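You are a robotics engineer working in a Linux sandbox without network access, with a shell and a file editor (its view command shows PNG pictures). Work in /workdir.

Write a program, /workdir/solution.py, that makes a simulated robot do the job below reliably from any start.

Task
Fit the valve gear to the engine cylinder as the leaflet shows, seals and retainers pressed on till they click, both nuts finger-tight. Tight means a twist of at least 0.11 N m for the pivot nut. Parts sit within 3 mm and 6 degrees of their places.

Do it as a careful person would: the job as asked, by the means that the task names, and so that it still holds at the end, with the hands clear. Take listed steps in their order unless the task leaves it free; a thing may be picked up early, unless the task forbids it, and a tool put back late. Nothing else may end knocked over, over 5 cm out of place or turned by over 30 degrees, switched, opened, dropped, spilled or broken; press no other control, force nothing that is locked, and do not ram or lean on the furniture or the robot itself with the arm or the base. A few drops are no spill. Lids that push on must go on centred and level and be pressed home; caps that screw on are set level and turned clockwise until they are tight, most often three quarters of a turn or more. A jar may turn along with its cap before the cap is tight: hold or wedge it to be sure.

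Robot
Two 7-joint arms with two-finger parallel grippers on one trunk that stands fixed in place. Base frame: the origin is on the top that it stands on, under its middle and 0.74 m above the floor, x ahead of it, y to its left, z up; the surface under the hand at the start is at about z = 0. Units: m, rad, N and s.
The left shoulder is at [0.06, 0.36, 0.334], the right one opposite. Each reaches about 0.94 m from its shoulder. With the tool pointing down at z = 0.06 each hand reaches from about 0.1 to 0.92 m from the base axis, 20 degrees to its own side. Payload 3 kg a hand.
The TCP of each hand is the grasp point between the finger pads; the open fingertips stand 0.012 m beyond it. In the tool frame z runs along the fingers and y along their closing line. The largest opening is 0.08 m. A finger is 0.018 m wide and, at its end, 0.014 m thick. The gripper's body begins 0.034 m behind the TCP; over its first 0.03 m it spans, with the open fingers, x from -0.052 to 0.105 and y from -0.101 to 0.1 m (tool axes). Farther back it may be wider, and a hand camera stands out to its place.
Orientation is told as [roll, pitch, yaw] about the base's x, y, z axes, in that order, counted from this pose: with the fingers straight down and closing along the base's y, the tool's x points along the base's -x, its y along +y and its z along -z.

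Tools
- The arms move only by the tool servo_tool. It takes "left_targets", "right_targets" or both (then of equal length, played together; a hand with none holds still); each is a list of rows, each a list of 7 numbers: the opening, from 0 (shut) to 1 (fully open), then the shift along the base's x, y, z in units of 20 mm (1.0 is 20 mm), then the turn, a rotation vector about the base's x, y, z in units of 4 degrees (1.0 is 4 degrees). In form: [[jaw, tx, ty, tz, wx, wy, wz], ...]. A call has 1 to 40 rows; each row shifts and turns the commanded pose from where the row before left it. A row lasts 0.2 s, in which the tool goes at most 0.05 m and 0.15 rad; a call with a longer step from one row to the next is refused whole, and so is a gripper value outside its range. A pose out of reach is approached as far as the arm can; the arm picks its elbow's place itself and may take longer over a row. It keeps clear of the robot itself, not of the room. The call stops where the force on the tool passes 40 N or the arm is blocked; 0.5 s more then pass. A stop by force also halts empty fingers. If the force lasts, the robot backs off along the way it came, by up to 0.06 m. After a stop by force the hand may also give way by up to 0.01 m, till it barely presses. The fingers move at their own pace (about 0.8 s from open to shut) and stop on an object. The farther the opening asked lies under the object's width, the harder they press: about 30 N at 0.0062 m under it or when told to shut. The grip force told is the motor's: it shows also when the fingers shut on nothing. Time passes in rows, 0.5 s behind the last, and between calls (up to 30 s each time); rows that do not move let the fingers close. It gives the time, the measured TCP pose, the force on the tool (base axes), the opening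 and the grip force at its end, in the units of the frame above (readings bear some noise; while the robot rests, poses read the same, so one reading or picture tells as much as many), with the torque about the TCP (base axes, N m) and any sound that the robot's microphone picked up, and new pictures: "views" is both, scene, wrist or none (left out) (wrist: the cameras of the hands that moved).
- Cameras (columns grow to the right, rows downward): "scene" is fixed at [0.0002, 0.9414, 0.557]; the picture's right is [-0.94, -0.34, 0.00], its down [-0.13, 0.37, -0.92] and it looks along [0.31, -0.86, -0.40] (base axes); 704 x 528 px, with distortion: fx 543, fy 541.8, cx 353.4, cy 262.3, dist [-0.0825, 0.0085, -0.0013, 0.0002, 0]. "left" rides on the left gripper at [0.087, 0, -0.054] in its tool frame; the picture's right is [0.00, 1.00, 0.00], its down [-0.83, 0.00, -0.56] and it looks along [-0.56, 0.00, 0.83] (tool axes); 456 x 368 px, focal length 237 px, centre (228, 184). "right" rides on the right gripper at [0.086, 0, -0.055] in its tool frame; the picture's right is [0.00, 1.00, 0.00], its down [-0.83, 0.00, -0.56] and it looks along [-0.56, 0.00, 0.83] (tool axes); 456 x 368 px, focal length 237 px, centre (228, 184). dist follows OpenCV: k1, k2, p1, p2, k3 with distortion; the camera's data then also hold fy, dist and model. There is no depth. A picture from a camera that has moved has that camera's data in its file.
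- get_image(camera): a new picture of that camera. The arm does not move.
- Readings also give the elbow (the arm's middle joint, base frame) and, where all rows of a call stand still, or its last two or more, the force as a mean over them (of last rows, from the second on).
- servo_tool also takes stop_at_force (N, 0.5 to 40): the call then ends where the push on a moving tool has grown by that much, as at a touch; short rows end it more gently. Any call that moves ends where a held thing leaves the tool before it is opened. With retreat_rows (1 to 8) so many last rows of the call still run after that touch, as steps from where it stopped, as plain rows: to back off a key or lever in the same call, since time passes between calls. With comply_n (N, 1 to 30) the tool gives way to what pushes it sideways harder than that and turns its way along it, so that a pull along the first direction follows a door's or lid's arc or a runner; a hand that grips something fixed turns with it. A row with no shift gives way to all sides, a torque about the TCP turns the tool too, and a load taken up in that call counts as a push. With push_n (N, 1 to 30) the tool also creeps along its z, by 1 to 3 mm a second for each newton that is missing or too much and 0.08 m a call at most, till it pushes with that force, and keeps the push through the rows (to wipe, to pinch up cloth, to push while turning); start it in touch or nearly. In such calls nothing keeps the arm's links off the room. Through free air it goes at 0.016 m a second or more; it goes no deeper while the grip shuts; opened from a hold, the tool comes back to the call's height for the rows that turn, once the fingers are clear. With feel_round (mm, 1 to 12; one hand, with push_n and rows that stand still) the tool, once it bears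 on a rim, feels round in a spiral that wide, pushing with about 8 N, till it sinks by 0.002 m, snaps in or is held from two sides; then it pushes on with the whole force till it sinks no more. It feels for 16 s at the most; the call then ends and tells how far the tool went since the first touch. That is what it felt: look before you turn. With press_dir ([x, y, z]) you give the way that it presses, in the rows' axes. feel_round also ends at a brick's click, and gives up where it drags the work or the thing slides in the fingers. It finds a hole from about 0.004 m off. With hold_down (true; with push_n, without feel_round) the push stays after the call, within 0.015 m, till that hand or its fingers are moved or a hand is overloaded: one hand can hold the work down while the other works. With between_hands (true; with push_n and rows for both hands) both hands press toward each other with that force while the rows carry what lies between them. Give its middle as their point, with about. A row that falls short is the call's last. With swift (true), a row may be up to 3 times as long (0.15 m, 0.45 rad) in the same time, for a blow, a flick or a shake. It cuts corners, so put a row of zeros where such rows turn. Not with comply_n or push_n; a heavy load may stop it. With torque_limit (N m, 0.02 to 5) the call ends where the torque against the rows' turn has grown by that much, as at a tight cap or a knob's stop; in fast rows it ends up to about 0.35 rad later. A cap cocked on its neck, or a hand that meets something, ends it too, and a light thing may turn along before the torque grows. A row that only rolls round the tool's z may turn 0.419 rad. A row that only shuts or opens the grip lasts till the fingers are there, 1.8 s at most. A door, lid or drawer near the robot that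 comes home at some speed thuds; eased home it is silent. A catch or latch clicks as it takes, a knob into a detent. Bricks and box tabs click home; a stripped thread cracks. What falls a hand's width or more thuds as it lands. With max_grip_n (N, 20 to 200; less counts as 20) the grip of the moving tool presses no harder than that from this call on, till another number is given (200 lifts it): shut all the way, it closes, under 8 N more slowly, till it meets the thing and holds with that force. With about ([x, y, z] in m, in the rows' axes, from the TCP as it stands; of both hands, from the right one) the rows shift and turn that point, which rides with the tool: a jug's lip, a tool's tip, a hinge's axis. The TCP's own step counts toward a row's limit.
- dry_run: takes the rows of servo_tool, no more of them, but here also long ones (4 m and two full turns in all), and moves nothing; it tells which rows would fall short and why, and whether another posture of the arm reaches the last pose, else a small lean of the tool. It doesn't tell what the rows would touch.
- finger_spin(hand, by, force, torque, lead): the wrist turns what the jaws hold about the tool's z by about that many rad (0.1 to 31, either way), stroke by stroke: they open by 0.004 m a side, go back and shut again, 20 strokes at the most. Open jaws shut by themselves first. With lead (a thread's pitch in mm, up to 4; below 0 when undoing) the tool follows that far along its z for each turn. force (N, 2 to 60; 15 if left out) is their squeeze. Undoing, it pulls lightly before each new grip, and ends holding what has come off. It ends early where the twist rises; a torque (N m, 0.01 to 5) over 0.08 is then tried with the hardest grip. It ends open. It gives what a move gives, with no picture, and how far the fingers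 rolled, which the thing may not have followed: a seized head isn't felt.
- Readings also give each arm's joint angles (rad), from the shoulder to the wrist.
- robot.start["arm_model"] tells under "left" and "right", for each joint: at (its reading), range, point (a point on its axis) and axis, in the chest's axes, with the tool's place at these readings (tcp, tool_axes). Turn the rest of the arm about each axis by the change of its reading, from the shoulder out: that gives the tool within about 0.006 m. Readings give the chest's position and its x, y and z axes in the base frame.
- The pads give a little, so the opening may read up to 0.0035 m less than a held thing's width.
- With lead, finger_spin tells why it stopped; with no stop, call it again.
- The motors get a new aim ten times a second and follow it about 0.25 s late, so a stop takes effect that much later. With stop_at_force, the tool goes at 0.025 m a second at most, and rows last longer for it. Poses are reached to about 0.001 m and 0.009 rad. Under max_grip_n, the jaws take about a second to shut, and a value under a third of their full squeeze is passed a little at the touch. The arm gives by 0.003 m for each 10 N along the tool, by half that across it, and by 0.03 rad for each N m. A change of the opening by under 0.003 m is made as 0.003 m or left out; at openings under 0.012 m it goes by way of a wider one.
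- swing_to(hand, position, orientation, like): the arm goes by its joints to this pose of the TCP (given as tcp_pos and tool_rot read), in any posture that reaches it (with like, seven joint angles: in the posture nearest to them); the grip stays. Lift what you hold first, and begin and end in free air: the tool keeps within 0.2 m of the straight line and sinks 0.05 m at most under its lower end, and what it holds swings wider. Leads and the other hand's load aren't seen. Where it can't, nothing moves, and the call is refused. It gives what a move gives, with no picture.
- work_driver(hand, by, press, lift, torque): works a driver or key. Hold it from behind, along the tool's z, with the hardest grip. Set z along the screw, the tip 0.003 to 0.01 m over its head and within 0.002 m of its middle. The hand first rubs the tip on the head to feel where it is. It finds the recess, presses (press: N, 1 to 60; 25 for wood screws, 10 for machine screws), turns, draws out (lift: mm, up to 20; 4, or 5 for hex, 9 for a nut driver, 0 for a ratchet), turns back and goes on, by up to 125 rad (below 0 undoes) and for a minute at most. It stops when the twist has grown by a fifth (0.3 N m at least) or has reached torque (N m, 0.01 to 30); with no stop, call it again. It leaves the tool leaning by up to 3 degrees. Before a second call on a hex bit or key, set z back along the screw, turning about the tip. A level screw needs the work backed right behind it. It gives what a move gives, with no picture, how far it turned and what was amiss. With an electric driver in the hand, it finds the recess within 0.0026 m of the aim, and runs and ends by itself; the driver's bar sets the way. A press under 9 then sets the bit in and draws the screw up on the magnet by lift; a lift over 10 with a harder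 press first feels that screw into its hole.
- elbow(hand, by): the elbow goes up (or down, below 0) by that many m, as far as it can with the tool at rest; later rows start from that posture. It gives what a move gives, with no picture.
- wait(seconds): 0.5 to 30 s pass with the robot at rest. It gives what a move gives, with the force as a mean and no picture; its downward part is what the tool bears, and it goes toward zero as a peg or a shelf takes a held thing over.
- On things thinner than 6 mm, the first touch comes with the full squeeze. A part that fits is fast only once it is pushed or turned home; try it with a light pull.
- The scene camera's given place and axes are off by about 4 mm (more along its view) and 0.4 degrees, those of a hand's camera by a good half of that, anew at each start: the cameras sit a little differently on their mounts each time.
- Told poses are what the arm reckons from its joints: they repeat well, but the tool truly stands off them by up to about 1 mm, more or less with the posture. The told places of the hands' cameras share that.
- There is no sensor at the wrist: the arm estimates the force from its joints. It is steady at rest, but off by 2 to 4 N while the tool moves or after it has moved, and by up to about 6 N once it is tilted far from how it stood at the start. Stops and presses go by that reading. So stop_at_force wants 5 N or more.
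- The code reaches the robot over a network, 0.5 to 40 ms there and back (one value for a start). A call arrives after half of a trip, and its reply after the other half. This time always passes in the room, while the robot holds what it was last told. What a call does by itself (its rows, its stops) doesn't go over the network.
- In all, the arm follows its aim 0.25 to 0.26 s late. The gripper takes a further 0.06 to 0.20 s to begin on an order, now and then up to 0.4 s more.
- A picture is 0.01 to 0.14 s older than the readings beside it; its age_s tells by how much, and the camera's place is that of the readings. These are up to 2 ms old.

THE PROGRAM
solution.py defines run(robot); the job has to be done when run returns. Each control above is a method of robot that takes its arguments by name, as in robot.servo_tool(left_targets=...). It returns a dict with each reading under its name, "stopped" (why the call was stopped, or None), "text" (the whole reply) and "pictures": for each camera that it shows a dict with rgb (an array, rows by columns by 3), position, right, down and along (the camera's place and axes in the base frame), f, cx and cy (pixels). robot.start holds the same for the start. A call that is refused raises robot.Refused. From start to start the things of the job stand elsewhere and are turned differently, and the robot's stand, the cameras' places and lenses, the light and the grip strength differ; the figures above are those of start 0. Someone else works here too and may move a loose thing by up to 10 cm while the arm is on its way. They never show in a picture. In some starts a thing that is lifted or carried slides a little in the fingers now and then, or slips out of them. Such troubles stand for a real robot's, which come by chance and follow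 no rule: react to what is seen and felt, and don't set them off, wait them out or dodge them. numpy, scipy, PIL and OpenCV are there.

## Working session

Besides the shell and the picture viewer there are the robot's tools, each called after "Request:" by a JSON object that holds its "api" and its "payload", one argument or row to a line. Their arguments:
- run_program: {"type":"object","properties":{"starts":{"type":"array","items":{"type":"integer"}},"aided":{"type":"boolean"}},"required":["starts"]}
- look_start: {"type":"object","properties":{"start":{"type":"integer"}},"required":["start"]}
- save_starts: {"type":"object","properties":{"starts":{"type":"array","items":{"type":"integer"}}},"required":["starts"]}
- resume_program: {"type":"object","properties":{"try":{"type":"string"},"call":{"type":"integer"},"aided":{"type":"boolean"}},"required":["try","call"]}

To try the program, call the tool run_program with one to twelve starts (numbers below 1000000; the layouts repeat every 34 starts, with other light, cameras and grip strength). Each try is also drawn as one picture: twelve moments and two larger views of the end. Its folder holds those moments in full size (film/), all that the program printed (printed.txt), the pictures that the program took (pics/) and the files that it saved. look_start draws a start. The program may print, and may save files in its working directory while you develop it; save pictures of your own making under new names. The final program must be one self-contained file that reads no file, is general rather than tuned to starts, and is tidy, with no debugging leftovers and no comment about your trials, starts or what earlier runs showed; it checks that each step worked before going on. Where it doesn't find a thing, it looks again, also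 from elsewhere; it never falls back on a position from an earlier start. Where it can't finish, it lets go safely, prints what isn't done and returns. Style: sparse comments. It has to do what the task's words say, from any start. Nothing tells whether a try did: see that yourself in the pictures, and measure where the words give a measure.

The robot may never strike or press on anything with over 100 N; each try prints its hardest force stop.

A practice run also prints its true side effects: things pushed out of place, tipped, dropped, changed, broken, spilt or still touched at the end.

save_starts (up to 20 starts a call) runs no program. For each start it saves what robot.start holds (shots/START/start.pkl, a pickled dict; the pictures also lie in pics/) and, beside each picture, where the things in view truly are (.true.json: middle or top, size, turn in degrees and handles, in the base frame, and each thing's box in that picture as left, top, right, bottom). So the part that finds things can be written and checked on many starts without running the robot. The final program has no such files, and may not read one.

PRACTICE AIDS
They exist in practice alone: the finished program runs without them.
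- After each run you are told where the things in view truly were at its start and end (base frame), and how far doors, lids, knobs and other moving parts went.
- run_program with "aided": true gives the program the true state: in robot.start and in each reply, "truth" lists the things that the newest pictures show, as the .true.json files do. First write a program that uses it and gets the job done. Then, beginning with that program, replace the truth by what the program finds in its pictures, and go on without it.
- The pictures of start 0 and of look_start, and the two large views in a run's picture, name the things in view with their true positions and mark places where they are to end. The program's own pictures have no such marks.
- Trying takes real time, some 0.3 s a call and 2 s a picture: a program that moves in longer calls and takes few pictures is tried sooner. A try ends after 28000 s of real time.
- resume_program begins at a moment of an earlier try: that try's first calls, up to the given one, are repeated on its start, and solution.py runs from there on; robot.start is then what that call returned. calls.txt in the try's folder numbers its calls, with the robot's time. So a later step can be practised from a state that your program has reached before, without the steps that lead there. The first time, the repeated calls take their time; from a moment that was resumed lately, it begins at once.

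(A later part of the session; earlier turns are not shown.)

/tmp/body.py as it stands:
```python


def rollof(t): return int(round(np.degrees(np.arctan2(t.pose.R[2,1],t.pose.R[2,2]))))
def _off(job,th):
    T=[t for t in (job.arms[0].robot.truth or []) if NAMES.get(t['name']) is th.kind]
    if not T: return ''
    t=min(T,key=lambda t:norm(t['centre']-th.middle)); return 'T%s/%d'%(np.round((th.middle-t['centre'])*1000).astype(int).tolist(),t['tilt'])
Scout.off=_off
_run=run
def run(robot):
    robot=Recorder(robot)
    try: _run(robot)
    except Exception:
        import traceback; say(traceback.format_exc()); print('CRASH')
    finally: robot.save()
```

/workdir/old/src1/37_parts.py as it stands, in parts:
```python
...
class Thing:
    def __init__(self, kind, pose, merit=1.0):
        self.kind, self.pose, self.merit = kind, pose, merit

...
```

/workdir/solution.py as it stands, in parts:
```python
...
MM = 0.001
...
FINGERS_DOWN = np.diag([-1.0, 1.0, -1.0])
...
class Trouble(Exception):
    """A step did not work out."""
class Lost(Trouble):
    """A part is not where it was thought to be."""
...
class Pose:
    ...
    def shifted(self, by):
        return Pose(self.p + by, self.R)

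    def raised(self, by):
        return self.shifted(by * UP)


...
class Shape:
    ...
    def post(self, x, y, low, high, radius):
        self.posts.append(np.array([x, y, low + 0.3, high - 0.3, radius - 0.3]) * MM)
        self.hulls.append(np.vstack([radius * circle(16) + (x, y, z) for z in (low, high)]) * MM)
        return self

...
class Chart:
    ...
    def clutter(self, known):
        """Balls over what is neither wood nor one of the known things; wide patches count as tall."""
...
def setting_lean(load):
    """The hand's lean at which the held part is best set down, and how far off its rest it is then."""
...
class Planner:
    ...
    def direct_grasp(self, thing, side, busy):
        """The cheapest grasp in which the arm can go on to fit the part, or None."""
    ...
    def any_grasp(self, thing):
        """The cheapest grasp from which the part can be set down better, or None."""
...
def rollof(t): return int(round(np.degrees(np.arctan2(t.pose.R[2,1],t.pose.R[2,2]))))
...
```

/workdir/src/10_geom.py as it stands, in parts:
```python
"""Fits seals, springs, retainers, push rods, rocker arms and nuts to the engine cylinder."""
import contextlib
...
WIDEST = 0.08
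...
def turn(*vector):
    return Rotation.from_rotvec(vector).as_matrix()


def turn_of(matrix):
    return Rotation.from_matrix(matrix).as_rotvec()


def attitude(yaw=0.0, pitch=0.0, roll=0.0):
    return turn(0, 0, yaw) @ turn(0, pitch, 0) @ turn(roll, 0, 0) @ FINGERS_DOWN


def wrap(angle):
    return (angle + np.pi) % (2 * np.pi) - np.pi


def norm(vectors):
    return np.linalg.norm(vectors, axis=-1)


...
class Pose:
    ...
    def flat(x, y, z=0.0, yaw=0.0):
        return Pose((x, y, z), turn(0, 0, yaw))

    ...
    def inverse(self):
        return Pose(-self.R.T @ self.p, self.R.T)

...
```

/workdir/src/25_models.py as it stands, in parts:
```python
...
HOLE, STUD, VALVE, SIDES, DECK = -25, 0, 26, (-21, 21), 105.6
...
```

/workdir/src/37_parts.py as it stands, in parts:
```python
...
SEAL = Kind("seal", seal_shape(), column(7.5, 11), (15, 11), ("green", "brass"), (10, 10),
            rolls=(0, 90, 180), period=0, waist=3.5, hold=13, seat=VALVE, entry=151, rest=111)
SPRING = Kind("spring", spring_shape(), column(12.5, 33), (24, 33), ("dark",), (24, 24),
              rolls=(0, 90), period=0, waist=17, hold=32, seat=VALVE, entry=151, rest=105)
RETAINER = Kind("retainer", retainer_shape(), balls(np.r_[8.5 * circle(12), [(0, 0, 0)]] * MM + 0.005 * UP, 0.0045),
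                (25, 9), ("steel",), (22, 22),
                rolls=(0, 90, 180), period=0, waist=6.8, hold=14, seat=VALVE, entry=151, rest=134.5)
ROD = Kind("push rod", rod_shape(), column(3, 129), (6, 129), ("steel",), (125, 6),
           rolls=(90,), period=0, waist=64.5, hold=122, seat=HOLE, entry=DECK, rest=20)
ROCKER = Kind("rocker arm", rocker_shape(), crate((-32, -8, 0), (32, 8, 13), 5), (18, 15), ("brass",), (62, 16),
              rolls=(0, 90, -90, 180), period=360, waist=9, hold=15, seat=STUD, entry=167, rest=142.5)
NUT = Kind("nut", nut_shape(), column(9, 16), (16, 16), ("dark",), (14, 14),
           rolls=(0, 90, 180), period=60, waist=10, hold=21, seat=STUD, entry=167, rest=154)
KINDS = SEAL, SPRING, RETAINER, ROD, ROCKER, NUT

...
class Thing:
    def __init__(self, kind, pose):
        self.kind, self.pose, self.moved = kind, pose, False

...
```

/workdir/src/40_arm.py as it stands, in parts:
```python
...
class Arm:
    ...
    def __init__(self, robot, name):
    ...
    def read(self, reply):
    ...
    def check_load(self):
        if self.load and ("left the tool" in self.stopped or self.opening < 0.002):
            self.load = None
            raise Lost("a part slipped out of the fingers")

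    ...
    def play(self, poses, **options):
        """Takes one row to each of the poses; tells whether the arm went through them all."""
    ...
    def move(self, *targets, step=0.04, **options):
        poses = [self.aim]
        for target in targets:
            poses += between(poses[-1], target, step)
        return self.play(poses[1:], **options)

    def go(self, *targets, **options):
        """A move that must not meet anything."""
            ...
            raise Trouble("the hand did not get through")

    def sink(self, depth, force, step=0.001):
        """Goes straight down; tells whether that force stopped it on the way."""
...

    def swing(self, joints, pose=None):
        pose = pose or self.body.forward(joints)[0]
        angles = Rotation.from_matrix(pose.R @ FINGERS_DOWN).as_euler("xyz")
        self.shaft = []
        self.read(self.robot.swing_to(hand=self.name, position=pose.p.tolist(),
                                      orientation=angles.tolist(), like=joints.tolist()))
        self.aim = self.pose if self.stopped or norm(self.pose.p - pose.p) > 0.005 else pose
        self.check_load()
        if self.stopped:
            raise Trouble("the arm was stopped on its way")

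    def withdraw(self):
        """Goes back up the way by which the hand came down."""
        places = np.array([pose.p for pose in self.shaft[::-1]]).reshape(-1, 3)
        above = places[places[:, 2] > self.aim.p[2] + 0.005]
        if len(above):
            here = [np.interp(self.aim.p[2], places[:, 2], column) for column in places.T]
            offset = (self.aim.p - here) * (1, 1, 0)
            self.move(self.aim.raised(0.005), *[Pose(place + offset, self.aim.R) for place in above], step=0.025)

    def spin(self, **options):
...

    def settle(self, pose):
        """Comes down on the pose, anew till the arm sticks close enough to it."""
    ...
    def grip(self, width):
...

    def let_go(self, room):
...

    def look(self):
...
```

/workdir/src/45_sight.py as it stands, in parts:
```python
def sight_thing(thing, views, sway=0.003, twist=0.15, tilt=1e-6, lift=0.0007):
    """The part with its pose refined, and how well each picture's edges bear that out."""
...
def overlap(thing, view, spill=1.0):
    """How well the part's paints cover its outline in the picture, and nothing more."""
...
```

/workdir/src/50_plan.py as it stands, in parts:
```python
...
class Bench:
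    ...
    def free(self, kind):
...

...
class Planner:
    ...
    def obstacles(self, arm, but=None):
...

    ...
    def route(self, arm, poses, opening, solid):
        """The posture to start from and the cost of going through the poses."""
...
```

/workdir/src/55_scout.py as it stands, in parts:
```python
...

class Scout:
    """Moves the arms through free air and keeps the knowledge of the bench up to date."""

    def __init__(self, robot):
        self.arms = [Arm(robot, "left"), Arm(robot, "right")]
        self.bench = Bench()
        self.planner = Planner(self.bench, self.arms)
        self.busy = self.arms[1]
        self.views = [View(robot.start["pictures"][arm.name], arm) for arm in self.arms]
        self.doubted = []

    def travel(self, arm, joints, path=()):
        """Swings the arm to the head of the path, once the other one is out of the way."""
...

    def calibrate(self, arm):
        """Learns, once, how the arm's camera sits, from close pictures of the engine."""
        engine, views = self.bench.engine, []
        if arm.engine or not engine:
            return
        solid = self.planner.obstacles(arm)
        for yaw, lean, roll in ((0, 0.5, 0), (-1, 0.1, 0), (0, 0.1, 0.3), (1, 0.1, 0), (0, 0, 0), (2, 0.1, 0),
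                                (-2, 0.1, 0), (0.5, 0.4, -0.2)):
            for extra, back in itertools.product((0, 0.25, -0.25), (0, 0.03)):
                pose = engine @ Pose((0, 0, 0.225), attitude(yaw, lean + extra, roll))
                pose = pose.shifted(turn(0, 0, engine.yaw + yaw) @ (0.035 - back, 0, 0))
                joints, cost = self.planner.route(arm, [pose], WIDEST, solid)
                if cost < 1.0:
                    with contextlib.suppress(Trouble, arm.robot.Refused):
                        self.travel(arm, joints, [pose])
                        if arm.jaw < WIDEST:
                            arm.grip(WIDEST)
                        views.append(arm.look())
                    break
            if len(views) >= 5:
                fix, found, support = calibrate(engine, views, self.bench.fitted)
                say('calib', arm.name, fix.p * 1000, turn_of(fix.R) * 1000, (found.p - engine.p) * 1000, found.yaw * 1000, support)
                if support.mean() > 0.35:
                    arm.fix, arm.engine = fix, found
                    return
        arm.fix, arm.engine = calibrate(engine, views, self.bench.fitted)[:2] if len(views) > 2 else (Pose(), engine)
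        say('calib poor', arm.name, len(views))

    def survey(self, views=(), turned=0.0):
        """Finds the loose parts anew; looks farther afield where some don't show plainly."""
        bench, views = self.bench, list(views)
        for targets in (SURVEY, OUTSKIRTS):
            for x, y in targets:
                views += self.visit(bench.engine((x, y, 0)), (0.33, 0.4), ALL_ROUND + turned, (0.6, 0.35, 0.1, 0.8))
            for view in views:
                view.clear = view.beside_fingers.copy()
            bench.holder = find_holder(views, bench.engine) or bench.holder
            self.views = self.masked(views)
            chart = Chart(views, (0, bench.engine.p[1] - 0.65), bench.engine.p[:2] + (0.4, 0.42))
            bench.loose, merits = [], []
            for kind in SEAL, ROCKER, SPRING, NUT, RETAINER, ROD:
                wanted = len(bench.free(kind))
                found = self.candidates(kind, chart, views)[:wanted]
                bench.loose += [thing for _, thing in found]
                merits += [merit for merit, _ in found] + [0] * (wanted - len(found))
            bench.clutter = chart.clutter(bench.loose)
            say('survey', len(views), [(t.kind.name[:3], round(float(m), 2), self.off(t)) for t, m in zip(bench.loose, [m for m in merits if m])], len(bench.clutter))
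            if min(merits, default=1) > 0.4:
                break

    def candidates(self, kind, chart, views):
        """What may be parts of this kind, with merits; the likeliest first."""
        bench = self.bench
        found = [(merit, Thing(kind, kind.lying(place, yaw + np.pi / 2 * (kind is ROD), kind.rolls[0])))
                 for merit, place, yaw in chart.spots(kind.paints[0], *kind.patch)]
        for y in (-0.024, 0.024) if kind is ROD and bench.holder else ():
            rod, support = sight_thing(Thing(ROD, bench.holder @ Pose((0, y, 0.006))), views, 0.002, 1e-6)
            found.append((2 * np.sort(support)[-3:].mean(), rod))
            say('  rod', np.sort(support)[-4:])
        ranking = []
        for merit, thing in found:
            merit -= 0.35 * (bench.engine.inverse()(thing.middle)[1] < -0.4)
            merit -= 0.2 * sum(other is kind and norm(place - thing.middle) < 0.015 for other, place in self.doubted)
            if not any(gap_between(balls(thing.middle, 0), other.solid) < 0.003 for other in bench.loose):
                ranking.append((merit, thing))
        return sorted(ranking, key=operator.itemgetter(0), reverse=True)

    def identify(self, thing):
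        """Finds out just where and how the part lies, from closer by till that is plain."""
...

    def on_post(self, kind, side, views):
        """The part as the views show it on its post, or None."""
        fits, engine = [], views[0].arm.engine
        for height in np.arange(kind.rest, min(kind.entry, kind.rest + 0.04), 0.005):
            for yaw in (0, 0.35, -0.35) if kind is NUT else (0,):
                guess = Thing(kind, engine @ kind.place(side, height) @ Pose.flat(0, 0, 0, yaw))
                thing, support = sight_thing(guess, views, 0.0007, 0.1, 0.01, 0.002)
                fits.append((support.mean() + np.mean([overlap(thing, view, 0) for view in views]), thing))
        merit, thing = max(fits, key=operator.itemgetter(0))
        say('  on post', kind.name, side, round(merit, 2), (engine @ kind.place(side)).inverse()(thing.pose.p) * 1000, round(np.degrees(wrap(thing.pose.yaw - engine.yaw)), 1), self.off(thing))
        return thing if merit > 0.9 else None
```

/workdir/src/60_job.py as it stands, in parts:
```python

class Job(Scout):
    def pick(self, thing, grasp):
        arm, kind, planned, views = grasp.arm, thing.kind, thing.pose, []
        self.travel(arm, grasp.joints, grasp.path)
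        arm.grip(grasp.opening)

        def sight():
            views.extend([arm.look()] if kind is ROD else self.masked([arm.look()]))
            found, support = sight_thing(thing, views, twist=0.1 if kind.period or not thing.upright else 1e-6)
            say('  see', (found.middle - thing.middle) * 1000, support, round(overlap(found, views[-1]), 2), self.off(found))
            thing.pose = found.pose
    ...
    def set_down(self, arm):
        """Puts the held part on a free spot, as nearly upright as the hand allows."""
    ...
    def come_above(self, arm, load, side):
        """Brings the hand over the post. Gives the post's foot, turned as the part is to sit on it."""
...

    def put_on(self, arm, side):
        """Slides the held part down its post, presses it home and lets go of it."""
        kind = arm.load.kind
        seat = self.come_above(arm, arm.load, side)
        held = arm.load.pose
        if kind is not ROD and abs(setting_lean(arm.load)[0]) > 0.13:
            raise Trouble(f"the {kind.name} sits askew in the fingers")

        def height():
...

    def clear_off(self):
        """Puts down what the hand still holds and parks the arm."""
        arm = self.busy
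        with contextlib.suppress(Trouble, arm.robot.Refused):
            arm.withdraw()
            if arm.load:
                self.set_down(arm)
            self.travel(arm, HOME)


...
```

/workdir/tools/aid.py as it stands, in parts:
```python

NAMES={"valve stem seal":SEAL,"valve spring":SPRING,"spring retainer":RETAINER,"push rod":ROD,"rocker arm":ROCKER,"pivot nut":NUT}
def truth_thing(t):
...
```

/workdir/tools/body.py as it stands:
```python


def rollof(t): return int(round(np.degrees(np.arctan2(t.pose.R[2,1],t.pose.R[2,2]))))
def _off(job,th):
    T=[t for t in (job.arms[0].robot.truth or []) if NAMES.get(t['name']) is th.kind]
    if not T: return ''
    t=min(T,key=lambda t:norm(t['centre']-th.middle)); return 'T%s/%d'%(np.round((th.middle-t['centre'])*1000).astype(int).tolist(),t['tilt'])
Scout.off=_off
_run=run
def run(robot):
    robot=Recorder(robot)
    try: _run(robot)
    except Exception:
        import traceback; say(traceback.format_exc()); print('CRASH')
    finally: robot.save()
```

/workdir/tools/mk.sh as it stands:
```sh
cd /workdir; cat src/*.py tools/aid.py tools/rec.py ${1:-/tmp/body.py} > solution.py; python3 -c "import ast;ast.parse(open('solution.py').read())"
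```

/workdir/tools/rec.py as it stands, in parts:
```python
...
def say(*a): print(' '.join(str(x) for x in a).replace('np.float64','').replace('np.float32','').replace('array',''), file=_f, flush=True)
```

```bash
cd /workdir && cp -r src /tmp/src_024 && python3 - <<'E'
import re
def sub(fn,a,b):
    s=open(fn).read(); assert s.count(a)==1,(fn,a,s.count(a)); open(fn,'w').write(s.replace(a,b))
sub('src/37_parts.py','seat=STUD, entry=167, rest=142.5','seat=STUD, entry=158.5, rest=142.5')
sub('src/55_scout.py',"found.append((2 * np.sort(support)[-3:].mean(), rod))\n            say('  rod', np.sort(support)[-4:])","found.append((1.2 * support.max(), rod))")
sub('src/40_arm.py','''        """Goes back up the way by which the hand came down."""
''','''        """Goes back up the way by which the hand came down."""
        if not self.load and self.jaw == 0:
            self.let_go(0.008)
''')
s=open('src/55_scout.py').read()
i=s.index('    def calibrate(self, arm):'); j=s.index('    def survey(')
s=s[:i]+'''    def engine_views(self, arm, stances):
        """Close pictures of the engine, each with the hand at a yaw, a lean, a roll and a shift to the side."""
        engine, solid = self.bench.engine, self.planner.obstacles(arm)
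        for yaw, lean, roll, aside in stances:
            for extra, back in itertools.product((0, 0.25, -0.25), (0, 0.03)):
                place = turn(0, 0, yaw) @ (0.035 - back, aside, 0.225)
                pose = engine @ Pose(place, attitude(yaw, lean + extra, roll))
                joints, cost = self.planner.route(arm, [pose], WIDEST, solid)
                if cost < 1.0:
                    with contextlib.suppress(Trouble, arm.robot.Refused):
                        self.travel(arm, joints, [pose])
                        if arm.jaw < WIDEST:
                            arm.grip(WIDEST)
                        yield arm.look()
                    break

    def calibrate(self, arm):
        """Learns, once, how the arm's camera sits."""
        engine, views = self.bench.engine, []
        if arm.engine or not engine:
            return
        for view in self.engine_views(arm, ALL_OVER):
            views.append(view)
            if len(views) >= 5:
                fix, found, support = calibrate(engine, views, self.bench.fitted)
                say('calib', arm.name, fix.p * 1000, turn_of(fix.R) * 1000, (found.p - engine.p) * 1000, found.yaw * 1000, support)
                if support.mean() > 0.35:
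                    arm.fix, arm.engine = fix, found
                    return
        arm.fix, arm.engine = calibrate(engine, views, self.bench.fitted)[:2] if len(views) > 2 else (Pose(), engine)
        say('calib poor', arm.name, len(views))

'''+s[j:]
s=s.replace('''

class Scout:''','''ALL_OVER = [(0, 0.5, 0, 0), (-1, 0.1, 0, 0), (0, 0.1, 0.3, 0), (1, 0.1, 0, 0), (0, 0, 0, 0), (2, 0.1, 0, 0),
            (-2, 0.1, 0, 0), (0.5, 0.4, -0.2, 0)]
BETWEEN_POSTS = [(0, 0, 0, 0), (-1.2, 0, 0, 0), (1.2, 0, 0, 0), (np.pi, 0, 0, 0), (0, 0.4, 0, 0)]


class Scout:''',1)
i=s.index('    def on_post(')
s=s[:i]+'''    def on_posts(self, kind):
        """For each free post of the kind, the part that is seen on it, or None."""
        arm = min(self.arms, key=lambda arm: norm(arm.body.shoulder - self.bench.engine.p) - 0.2 * (arm is self.busy))
        self.calibrate(arm)
        views = list(itertools.islice(self.engine_views(arm, BETWEEN_POSTS), 3))
        return arm, {side: self.on_post(kind, side, views) for side in self.bench.free(kind) if views}

    def on_post(self, kind, side, views):
        fits, engine = [], views[0].arm.engine
        for height in np.arange(kind.rest, min(kind.entry, kind.rest + 0.04), 0.005):
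            for yaw in (0, 0.35, -0.35) if kind.period else (0,):
                guess = Thing(kind, engine @ kind.place(side, height) @ Pose.flat(0, 0, 0, yaw))
                thing, support = sight_thing(guess, views, 0.0007, 0.1, 0.01, 0.002)
                fits.append((np.sort(support + [overlap(thing, view, 0) for view in views])[-2:].mean(), thing))
        merit, thing = max(fits, key=operator.itemgetter(0))
        say('  on post', kind.name, side, round(merit, 2), (engine @ kind.place(side)).inverse()(thing.pose.p) * 1000, round(np.degrees(wrap(thing.pose.yaw - engine.yaw)), 1), self.off(thing))
        return thing if merit > 0.75 else None
'''
open('src/55_scout.py','w').write(s)
E
sed -n 1,14p src/55_scout.py
```

```text
ALL_ROUND = np.array([0, 0.6, -0.6, 1.3, -1.3, 2.2, -2.2, 3.1])
SURVEY = [(-0.13, 0.25), (0.13, 0.25), (0.13, 0), (-0.13, 0), (-0.13, -0.25), (0.13, -0.25)]
OUTSKIRTS = [(0.3, -0.3), (0.05, -0.5), (-0.22, -0.4), (-0.24, -0.05), (0, -0.12), (0, 0.13), (-0.2, 0.3), (0.15, 0.36)]
ALL_OVER = [(0, 0.5, 0, 0), (-1, 0.1, 0, 0), (0, 0.1, 0.3, 0), (1, 0.1, 0, 0), (0, 0, 0, 0), (2, 0.1, 0, 0),
            (-2, 0.1, 0, 0), (0.5, 0.4, -0.2, 0)]
BETWEEN_POSTS = [(0, 0, 0, 0), (-1.2, 0, 0, 0), (1.2, 0, 0, 0), (np.pi, 0, 0, 0), (0, 0.4, 0, 0)]


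class Scout:
    """Moves the arms through free air and keeps the knowledge of the bench up to date."""

    def __init__(self, robot):
```

```bash
cd /workdir && python3 - <<'E'
def sub(fn,a,b):
    s=open(fn).read(); assert s.count(a)==1,(fn,a,s.count(a)); open(fn,'w').write(s.replace(a,b))
f='src/55_scout.py'
sub(f,'''ALL_OVER = [(0, 0.5, 0, 0), (-1, 0.1, 0, 0), (0, 0.1, 0.3, 0), (1, 0.1, 0, 0), (0, 0, 0, 0), (2, 0.1, 0, 0),
            (-2, 0.1, 0, 0), (0.5, 0.4, -0.2, 0)]
BETWEEN_POSTS = [(0, 0, 0, 0), (-1.2, 0, 0, 0), (1.2, 0, 0, 0), (np.pi, 0, 0, 0), (0, 0.4, 0, 0)]
''','''ALL_OVER = [(0, 0.5, 0), (-1, 0.1, 0), (0, 0.1, 0.3), (1, 0.1, 0), (0, 0, 0), (2, 0.1, 0), (-2, 0.1, 0),
            (0.5, 0.4, -0.2)]
BETWEEN_POSTS = [(0, 0, 0), (-1.2, 0, 0), (1.2, 0, 0), (np.pi, 0, 0), (0, 0.4, 0)]
PLAIN = 0.4
''')
sub(f,'a yaw, a lean, a roll and a shift to the side','a yaw, a lean and a roll')
sub(f,'for yaw, lean, roll, aside in stances','for yaw, lean, roll in stances')
sub(f,'''                place = turn(0, 0, yaw) @ (0.035 - back, aside, 0.225)
                pose = engine @ Pose(place, attitude(yaw, lean + extra, roll))
''','''                pose = engine @ Pose(turn(0, 0, yaw) @ (0.035 - back, 0, 0.225), attitude(yaw, lean + extra, roll))
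''')
sub(f,"        self.doubted = []\n","        self.doubted, self.surveys = [], 0\n")
sub(f,'''    def survey(self, views=(), turned=0.0):''','''    def survey(self, views=()):''')
sub(f,'''        bench, views = self.bench, list(views)
''','''        bench, views, turned = self.bench, list(views), (0, 0, 0.9, -0.9)[self.surveys % 4]
        self.surveys += 1
''')
s=open(f).read()
i=s.index("            bench.loose, merits = [], []"); j=s.index("    def candidates(")
s=s[:i]+'''            bench.loose = []
            for kind in SEAL, ROCKER, SPRING, NUT, RETAINER, ROD:
                bench.loose += self.candidates(kind, chart, views)[:len(bench.free(kind))]
            bench.clutter = chart.clutter(bench.loose)
            say('survey', len(views), [(t.kind.name[:3], round(float(t.merit), 2), self.off(t)) for t in bench.loose], len(bench.clutter))
            if not any(self.short_of(kind) for kind in KINDS):
                break

    def short_of(self, kind):
        found = [thing for thing in self.bench.loose if thing.kind is kind and thing.merit > PLAIN]
        return len(found) < len(self.bench.free(kind))

'''+s[j:]
s=s.replace('''        """What may be parts of this kind, with merits; the likeliest first."""''','''        """What may be parts of this kind; the likeliest first."""''')
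s=s.replace('''                ranking.append((merit, thing))
        return sorted(ranking, key=operator.itemgetter(0), reverse=True)''','''                ranking.append(Thing(kind, thing.pose, merit))
        return sorted(ranking, key=operator.attrgetter("merit"), reverse=True)''')
s=s.replace("return thing if merit > 0.75 else None","return thing if merit > 0.65 else None")
open(f,'w').write(s)
sub('src/37_parts.py','''    def __init__(self, kind, pose):
        self.kind, self.pose, self.moved = kind, pose, False''','''    def __init__(self, kind, pose, merit=1.0):
        self.kind, self.pose, self.merit, self.moved = kind, pose, merit, False''')
sub('src/37_parts.py','''KINDS = SEAL''','''PITCH = 1.25
KINDS = SEAL''')

f='src/60_job.py'
sub(f,"arm, kind, planned, views = grasp.arm, thing.kind, thing.pose, []","arm, kind, planned, views, merit = grasp.arm, thing.kind, thing.pose, [], 0.0")
s=open(f).read()
i=s.index("    def put_on("); j=s.index("    def clear_off(")
s=s[:i]+'''    def put_on(self, arm, seat):
        """Gets the held part started on its post."""
        kind, held = arm.load.kind, arm.load.pose
        if kind is not ROD and abs(setting_lean(arm.load)[0]) > 0.13:
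            raise Trouble(f"the {kind.name} sits askew in the fingers")
        for miss in (0, 0), (0.001, 0), (-0.001, 0):
            arm.settle(seat.shifted((*miss, kind.entry + 0.003)) @ held.inverse())
            if kind is NUT:
                arm.sink(0.011, 6)
            elif arm.sink(0.01, 7):
                arm.feel_round(3)
            say('  in', round((way_left(arm, seat) + kind.rest - kind.entry) * 1000, 1), arm.stopped[:30], arm.heard)
            if way_left(arm, seat) < kind.entry - kind.rest - 0.002:
                return
            arm.go(arm.aim.raised(0.006), step=0.003)
        raise Trouble(f"the {kind.name} does not go on")

    def slide_down(self, arm, seat):
        """Pushes the held part down its post and lets go; gives how far above its place it was then."""
        snaps = arm.load.kind in (SEAL, RETAINER)
        if way_left(arm, seat) > 0.007:
            arm.sink(way_left(arm, seat) - 0.006, 12, step=0.004)
        say('  down', round(way_left(arm, seat) * 1000, 1), arm.stopped[:30])
        if way_left(arm, seat) < 0.009:
            arm.sink(way_left(arm, seat) + (0.015 if snaps else 0.008), 30 if snaps else 7)
        if way_left(arm, seat) > 0.0025 and not snaps:
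            say('  feel', round(way_left(arm, seat) * 1000, 1))
            arm.feel_round(2)
        left = way_left(arm, seat)
        say('  home', round(left * 1000, 1), arm.stopped[:30], arm.heard)
        arm.let_go(0.006)
        return left

    def press(self, arm, kind, seat, left):
        """Presses a seal or retainer down with the fingertips, astride the valve's stem, till it clicks."""
        touch = seat @ Pose((0, 0, kind.rest + kind.height + 0.012), FINGERS_DOWN)
        for _ in range(3):
            if "snap" in arm.heard:
                break
            arm.go(touch.raised(max(left, 0) + 0.007), step=0.005)
            arm.grip(0.009)
            if left > 0.003:
                arm.sink(left, 12, step=0.004)
            arm.sink(0.023, 38)
            left = arm.pose.p[2] - touch.p[2]
            say('  pressed', (arm.pose.p - touch.p) * 1000, arm.heard)
        if arm.jaw < 0.012:
            arm.go(arm.aim.raised(0.012), step=0.005)
            arm.grip(0.02)
        return "snap" in arm.heard

    def tighten(self, arm, seat):
        """Runs the held nut down; tells whether it came tight, and no sooner than at the rocker arm."""
        start, turned = way_left(arm, seat), 0.0
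        arm.load = None
        for _ in range(8):
            turned += arm.spin(by=31, force=15, torque=0.2, lead=PITCH)
            left = start - turned / (2 * np.pi) * PITCH * MM
            say('  spun', round(turned, 1), round(left * 1000, 1), arm.pose.p[2], arm.stopped[:40])
            if "twist" in arm.stopped:
                if left < 0.003:
                    return True
                turned -= arm.spin(by=-min(turned + 1, 31), force=15, lead=-PITCH)
                arm.let_go(0.008)
            elif left < -0.003:
                arm.go(Pose(seat((0, 0, NUT.rest + NUT.hold + 0.003)), arm.aim.R), step=0.003)
        return False

    def make_fast(self, arm, seat, side):
        """Brings home the held part that is on its post."""
        kind = arm.load.kind
        if kind is NUT:
            fast = self.tighten(arm, seat)
        else:
            left = self.slide_down(arm, seat)
            fast = self.press(arm, kind, seat, left) if kind in (SEAL, RETAINER) else left < 0.0025
        if not fast:
            raise Trouble(f"the {kind.name} is not home")
        self.bench.fitted.append((kind, side))
        arm.move(arm.aim.raised(0.02), step=0.01)
        arm.withdraw()

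    def fit_one(self, kind):
        """Takes a part of the kind and fits it, or else sets it down where it is easier to take."""
        side = self.bench.free(kind)[0]
        things = [thing for thing in self.bench.loose if thing.kind is kind]
        for thing in sorted(things, key=lambda thing: (thing.merit > PLAIN, thing.moved), reverse=True):
            self.identify(thing)
            grasp = self.planner.direct_grasp(thing, side, self.busy) or self.planner.any_grasp(thing)
            if grasp:
                break
        else:
            raise Lost(f"no {kind.name} can be taken")
        say(kind.name, side, grasp.arm.name, grasp.direct, (thing.middle - self.bench.engine.p) * 1000, rollof(thing), 'lean %.2f' % np.arcsin(grasp.tool.R[2, 0]))
        arm = grasp.arm
        self.calibrate(arm)
        self.pick(thing, grasp)
        if grasp.direct:
            arm.heard = ""
            seat = self.come_above(arm, arm.load, side)
            self.put_on(arm, seat)
            self.make_fast(arm, seat, side)
        else:
            self.set_down(arm)

    def take_up(self, arm, thing, side):
        """Takes hold again of a part that sits on its post but is not fast, and brings it home."""
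        kind = thing.kind
        load = Thing(kind, Pose((0, 0, kind.hold), FINGERS_DOWN).inverse())
        seat = self.come_above(arm, load, side)
        arm.grip(kind.width + (0.007 if kind is SPRING else 0.011))
        tool = seat.raised(seat.inverse()(thing.pose.p)[2]) @ load.pose.inverse()
        if not arm.move(tool, step=0.003, stop_at_force=10):
            raise Trouble("the fingers met something")
        arm.grip(0)
        say('  regrip', arm.opening)
        if abs(arm.opening - kind.width) > 0.003:
            raise Lost(f"no {kind.name} is on the post")
        arm.load = load
        self.make_fast(arm, seat, side)

    def recover(self, kind, trouble):
        """Frees the hand and finds out where the parts are."""
        self.busy.withdraw()
        if self.busy.load:
            self.set_down(self.busy)
        if isinstance(trouble, Lost):
            self.survey()
        if self.short_of(kind):
            arm, things = self.on_posts(kind)
            for side, thing in things.items():
                if thing:
                    self.take_up(arm, thing, side)

    def fit_pair(self, kind):
        trouble = None
        for _ in range(24):
            if not self.bench.free(kind):
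                return
            try:
                if trouble:
                    self.recover(kind, trouble)
                else:
                    self.fit_one(kind)
                trouble = None
            except (Trouble, self.busy.robot.Refused) as new:
                say('TROUBLE', new, self.busy.pose.p, self.busy.stopped[:60])
                trouble = trouble if isinstance(trouble, Lost) else new
        raise Trouble(f"the {kind.name} would not go on")

'''+s[j:]
s=s.replace('''class Job(Scout):
''','''def way_left(arm, seat):
    """How far the held part is above its place on the post."""
    return seat.inverse()(arm.pose(arm.load.pose.p))[2] - arm.load.kind.rest


class Job(Scout):
''')
open(f,'w').write(s)
sub('src/40_arm.py','''    def swing(self''','''    def feel_round(self, radius):
        self.play([self.aim] * 2, push_n=10, feel_round=radius)

    def swing(self''')
E
sh tools/mk.sh; python3 -m pyflakes solution.py 2>&1 | head
```

```text
python3.13: No module named pyflakes
```

```bash
cd /workdir && python3 - <<'E'
def sub(fn,a,b,n=1):
    s=open(fn).read(); assert s.count(a)==n,(fn,a,s.count(a)); open(fn,'w').write(s.replace(a,b))
f='src/60_job.py'
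sub(f,'''            if "snap" in arm.heard:
''','''            if self.clicked():
''')
sub(f,'''        return "snap" in arm.heard
''','''        return self.clicked()

    def clicked(self):
        return any("snap" in arm.heard for arm in self.arms)
''')
sub(f,'''            arm.heard = ""
''','')
sub(f,'''        self.bench.fitted.append((kind, side))
''','''        self.bench.fitted.append((kind, side))
        for each in self.arms:
            each.heard = ""
''')
E
sh tools/mk.sh; cat > tools/sum.py <<'E'
"""short account of runs: python3 tools/sum.py 025"""
import glob,sys,re,pickle,os
import numpy as np
PL={'valve stem seal':(.026,.117),'valve spring':(.026,.122),'spring retainer':(.026,.139),'push rod':(-.025,.085),'rocker arm':(-.001,.150),'pivot nut':(0,.162)}
for d in sorted(glob.glob('/workdir/runs/%s_*'%sys.argv[1]),key=lambda d:int(d.split('start')[-1])):
    if not os.path.exists(d+'/log.txt'): continue
    L=open(d+'/log.txt').read().split('\n'); n=int(d.split('start')[-1])
    calls=open(d+'/calls.txt').read().strip().split('\n')[-1].split() if os.path.exists(d+'/calls.txt') else ['?','?']
    print('==',n,'L%d'%(n%34),calls[0],'calls',calls[1],'s','surveys',sum(l.startswith('survey') for l in L),'staged',sum('staged' in l for l in L),open(d+'/printed.txt').read().strip().replace('\n',' | ')[:150])
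    last=''
    for i,l in enumerate(L):
        if re.match(r'(seal|spring|retainer|push rod|rocker arm|nut) -?21',l): last=l[:14]
        if l.startswith(('TROUBLE','calib poor','Traceback','  feel','  on post','  regrip')) or ('!!' in l and 'left the tool' not in l): print('   ',i+1,last,'|',l[:150])
E
```

```text
(no output)
```

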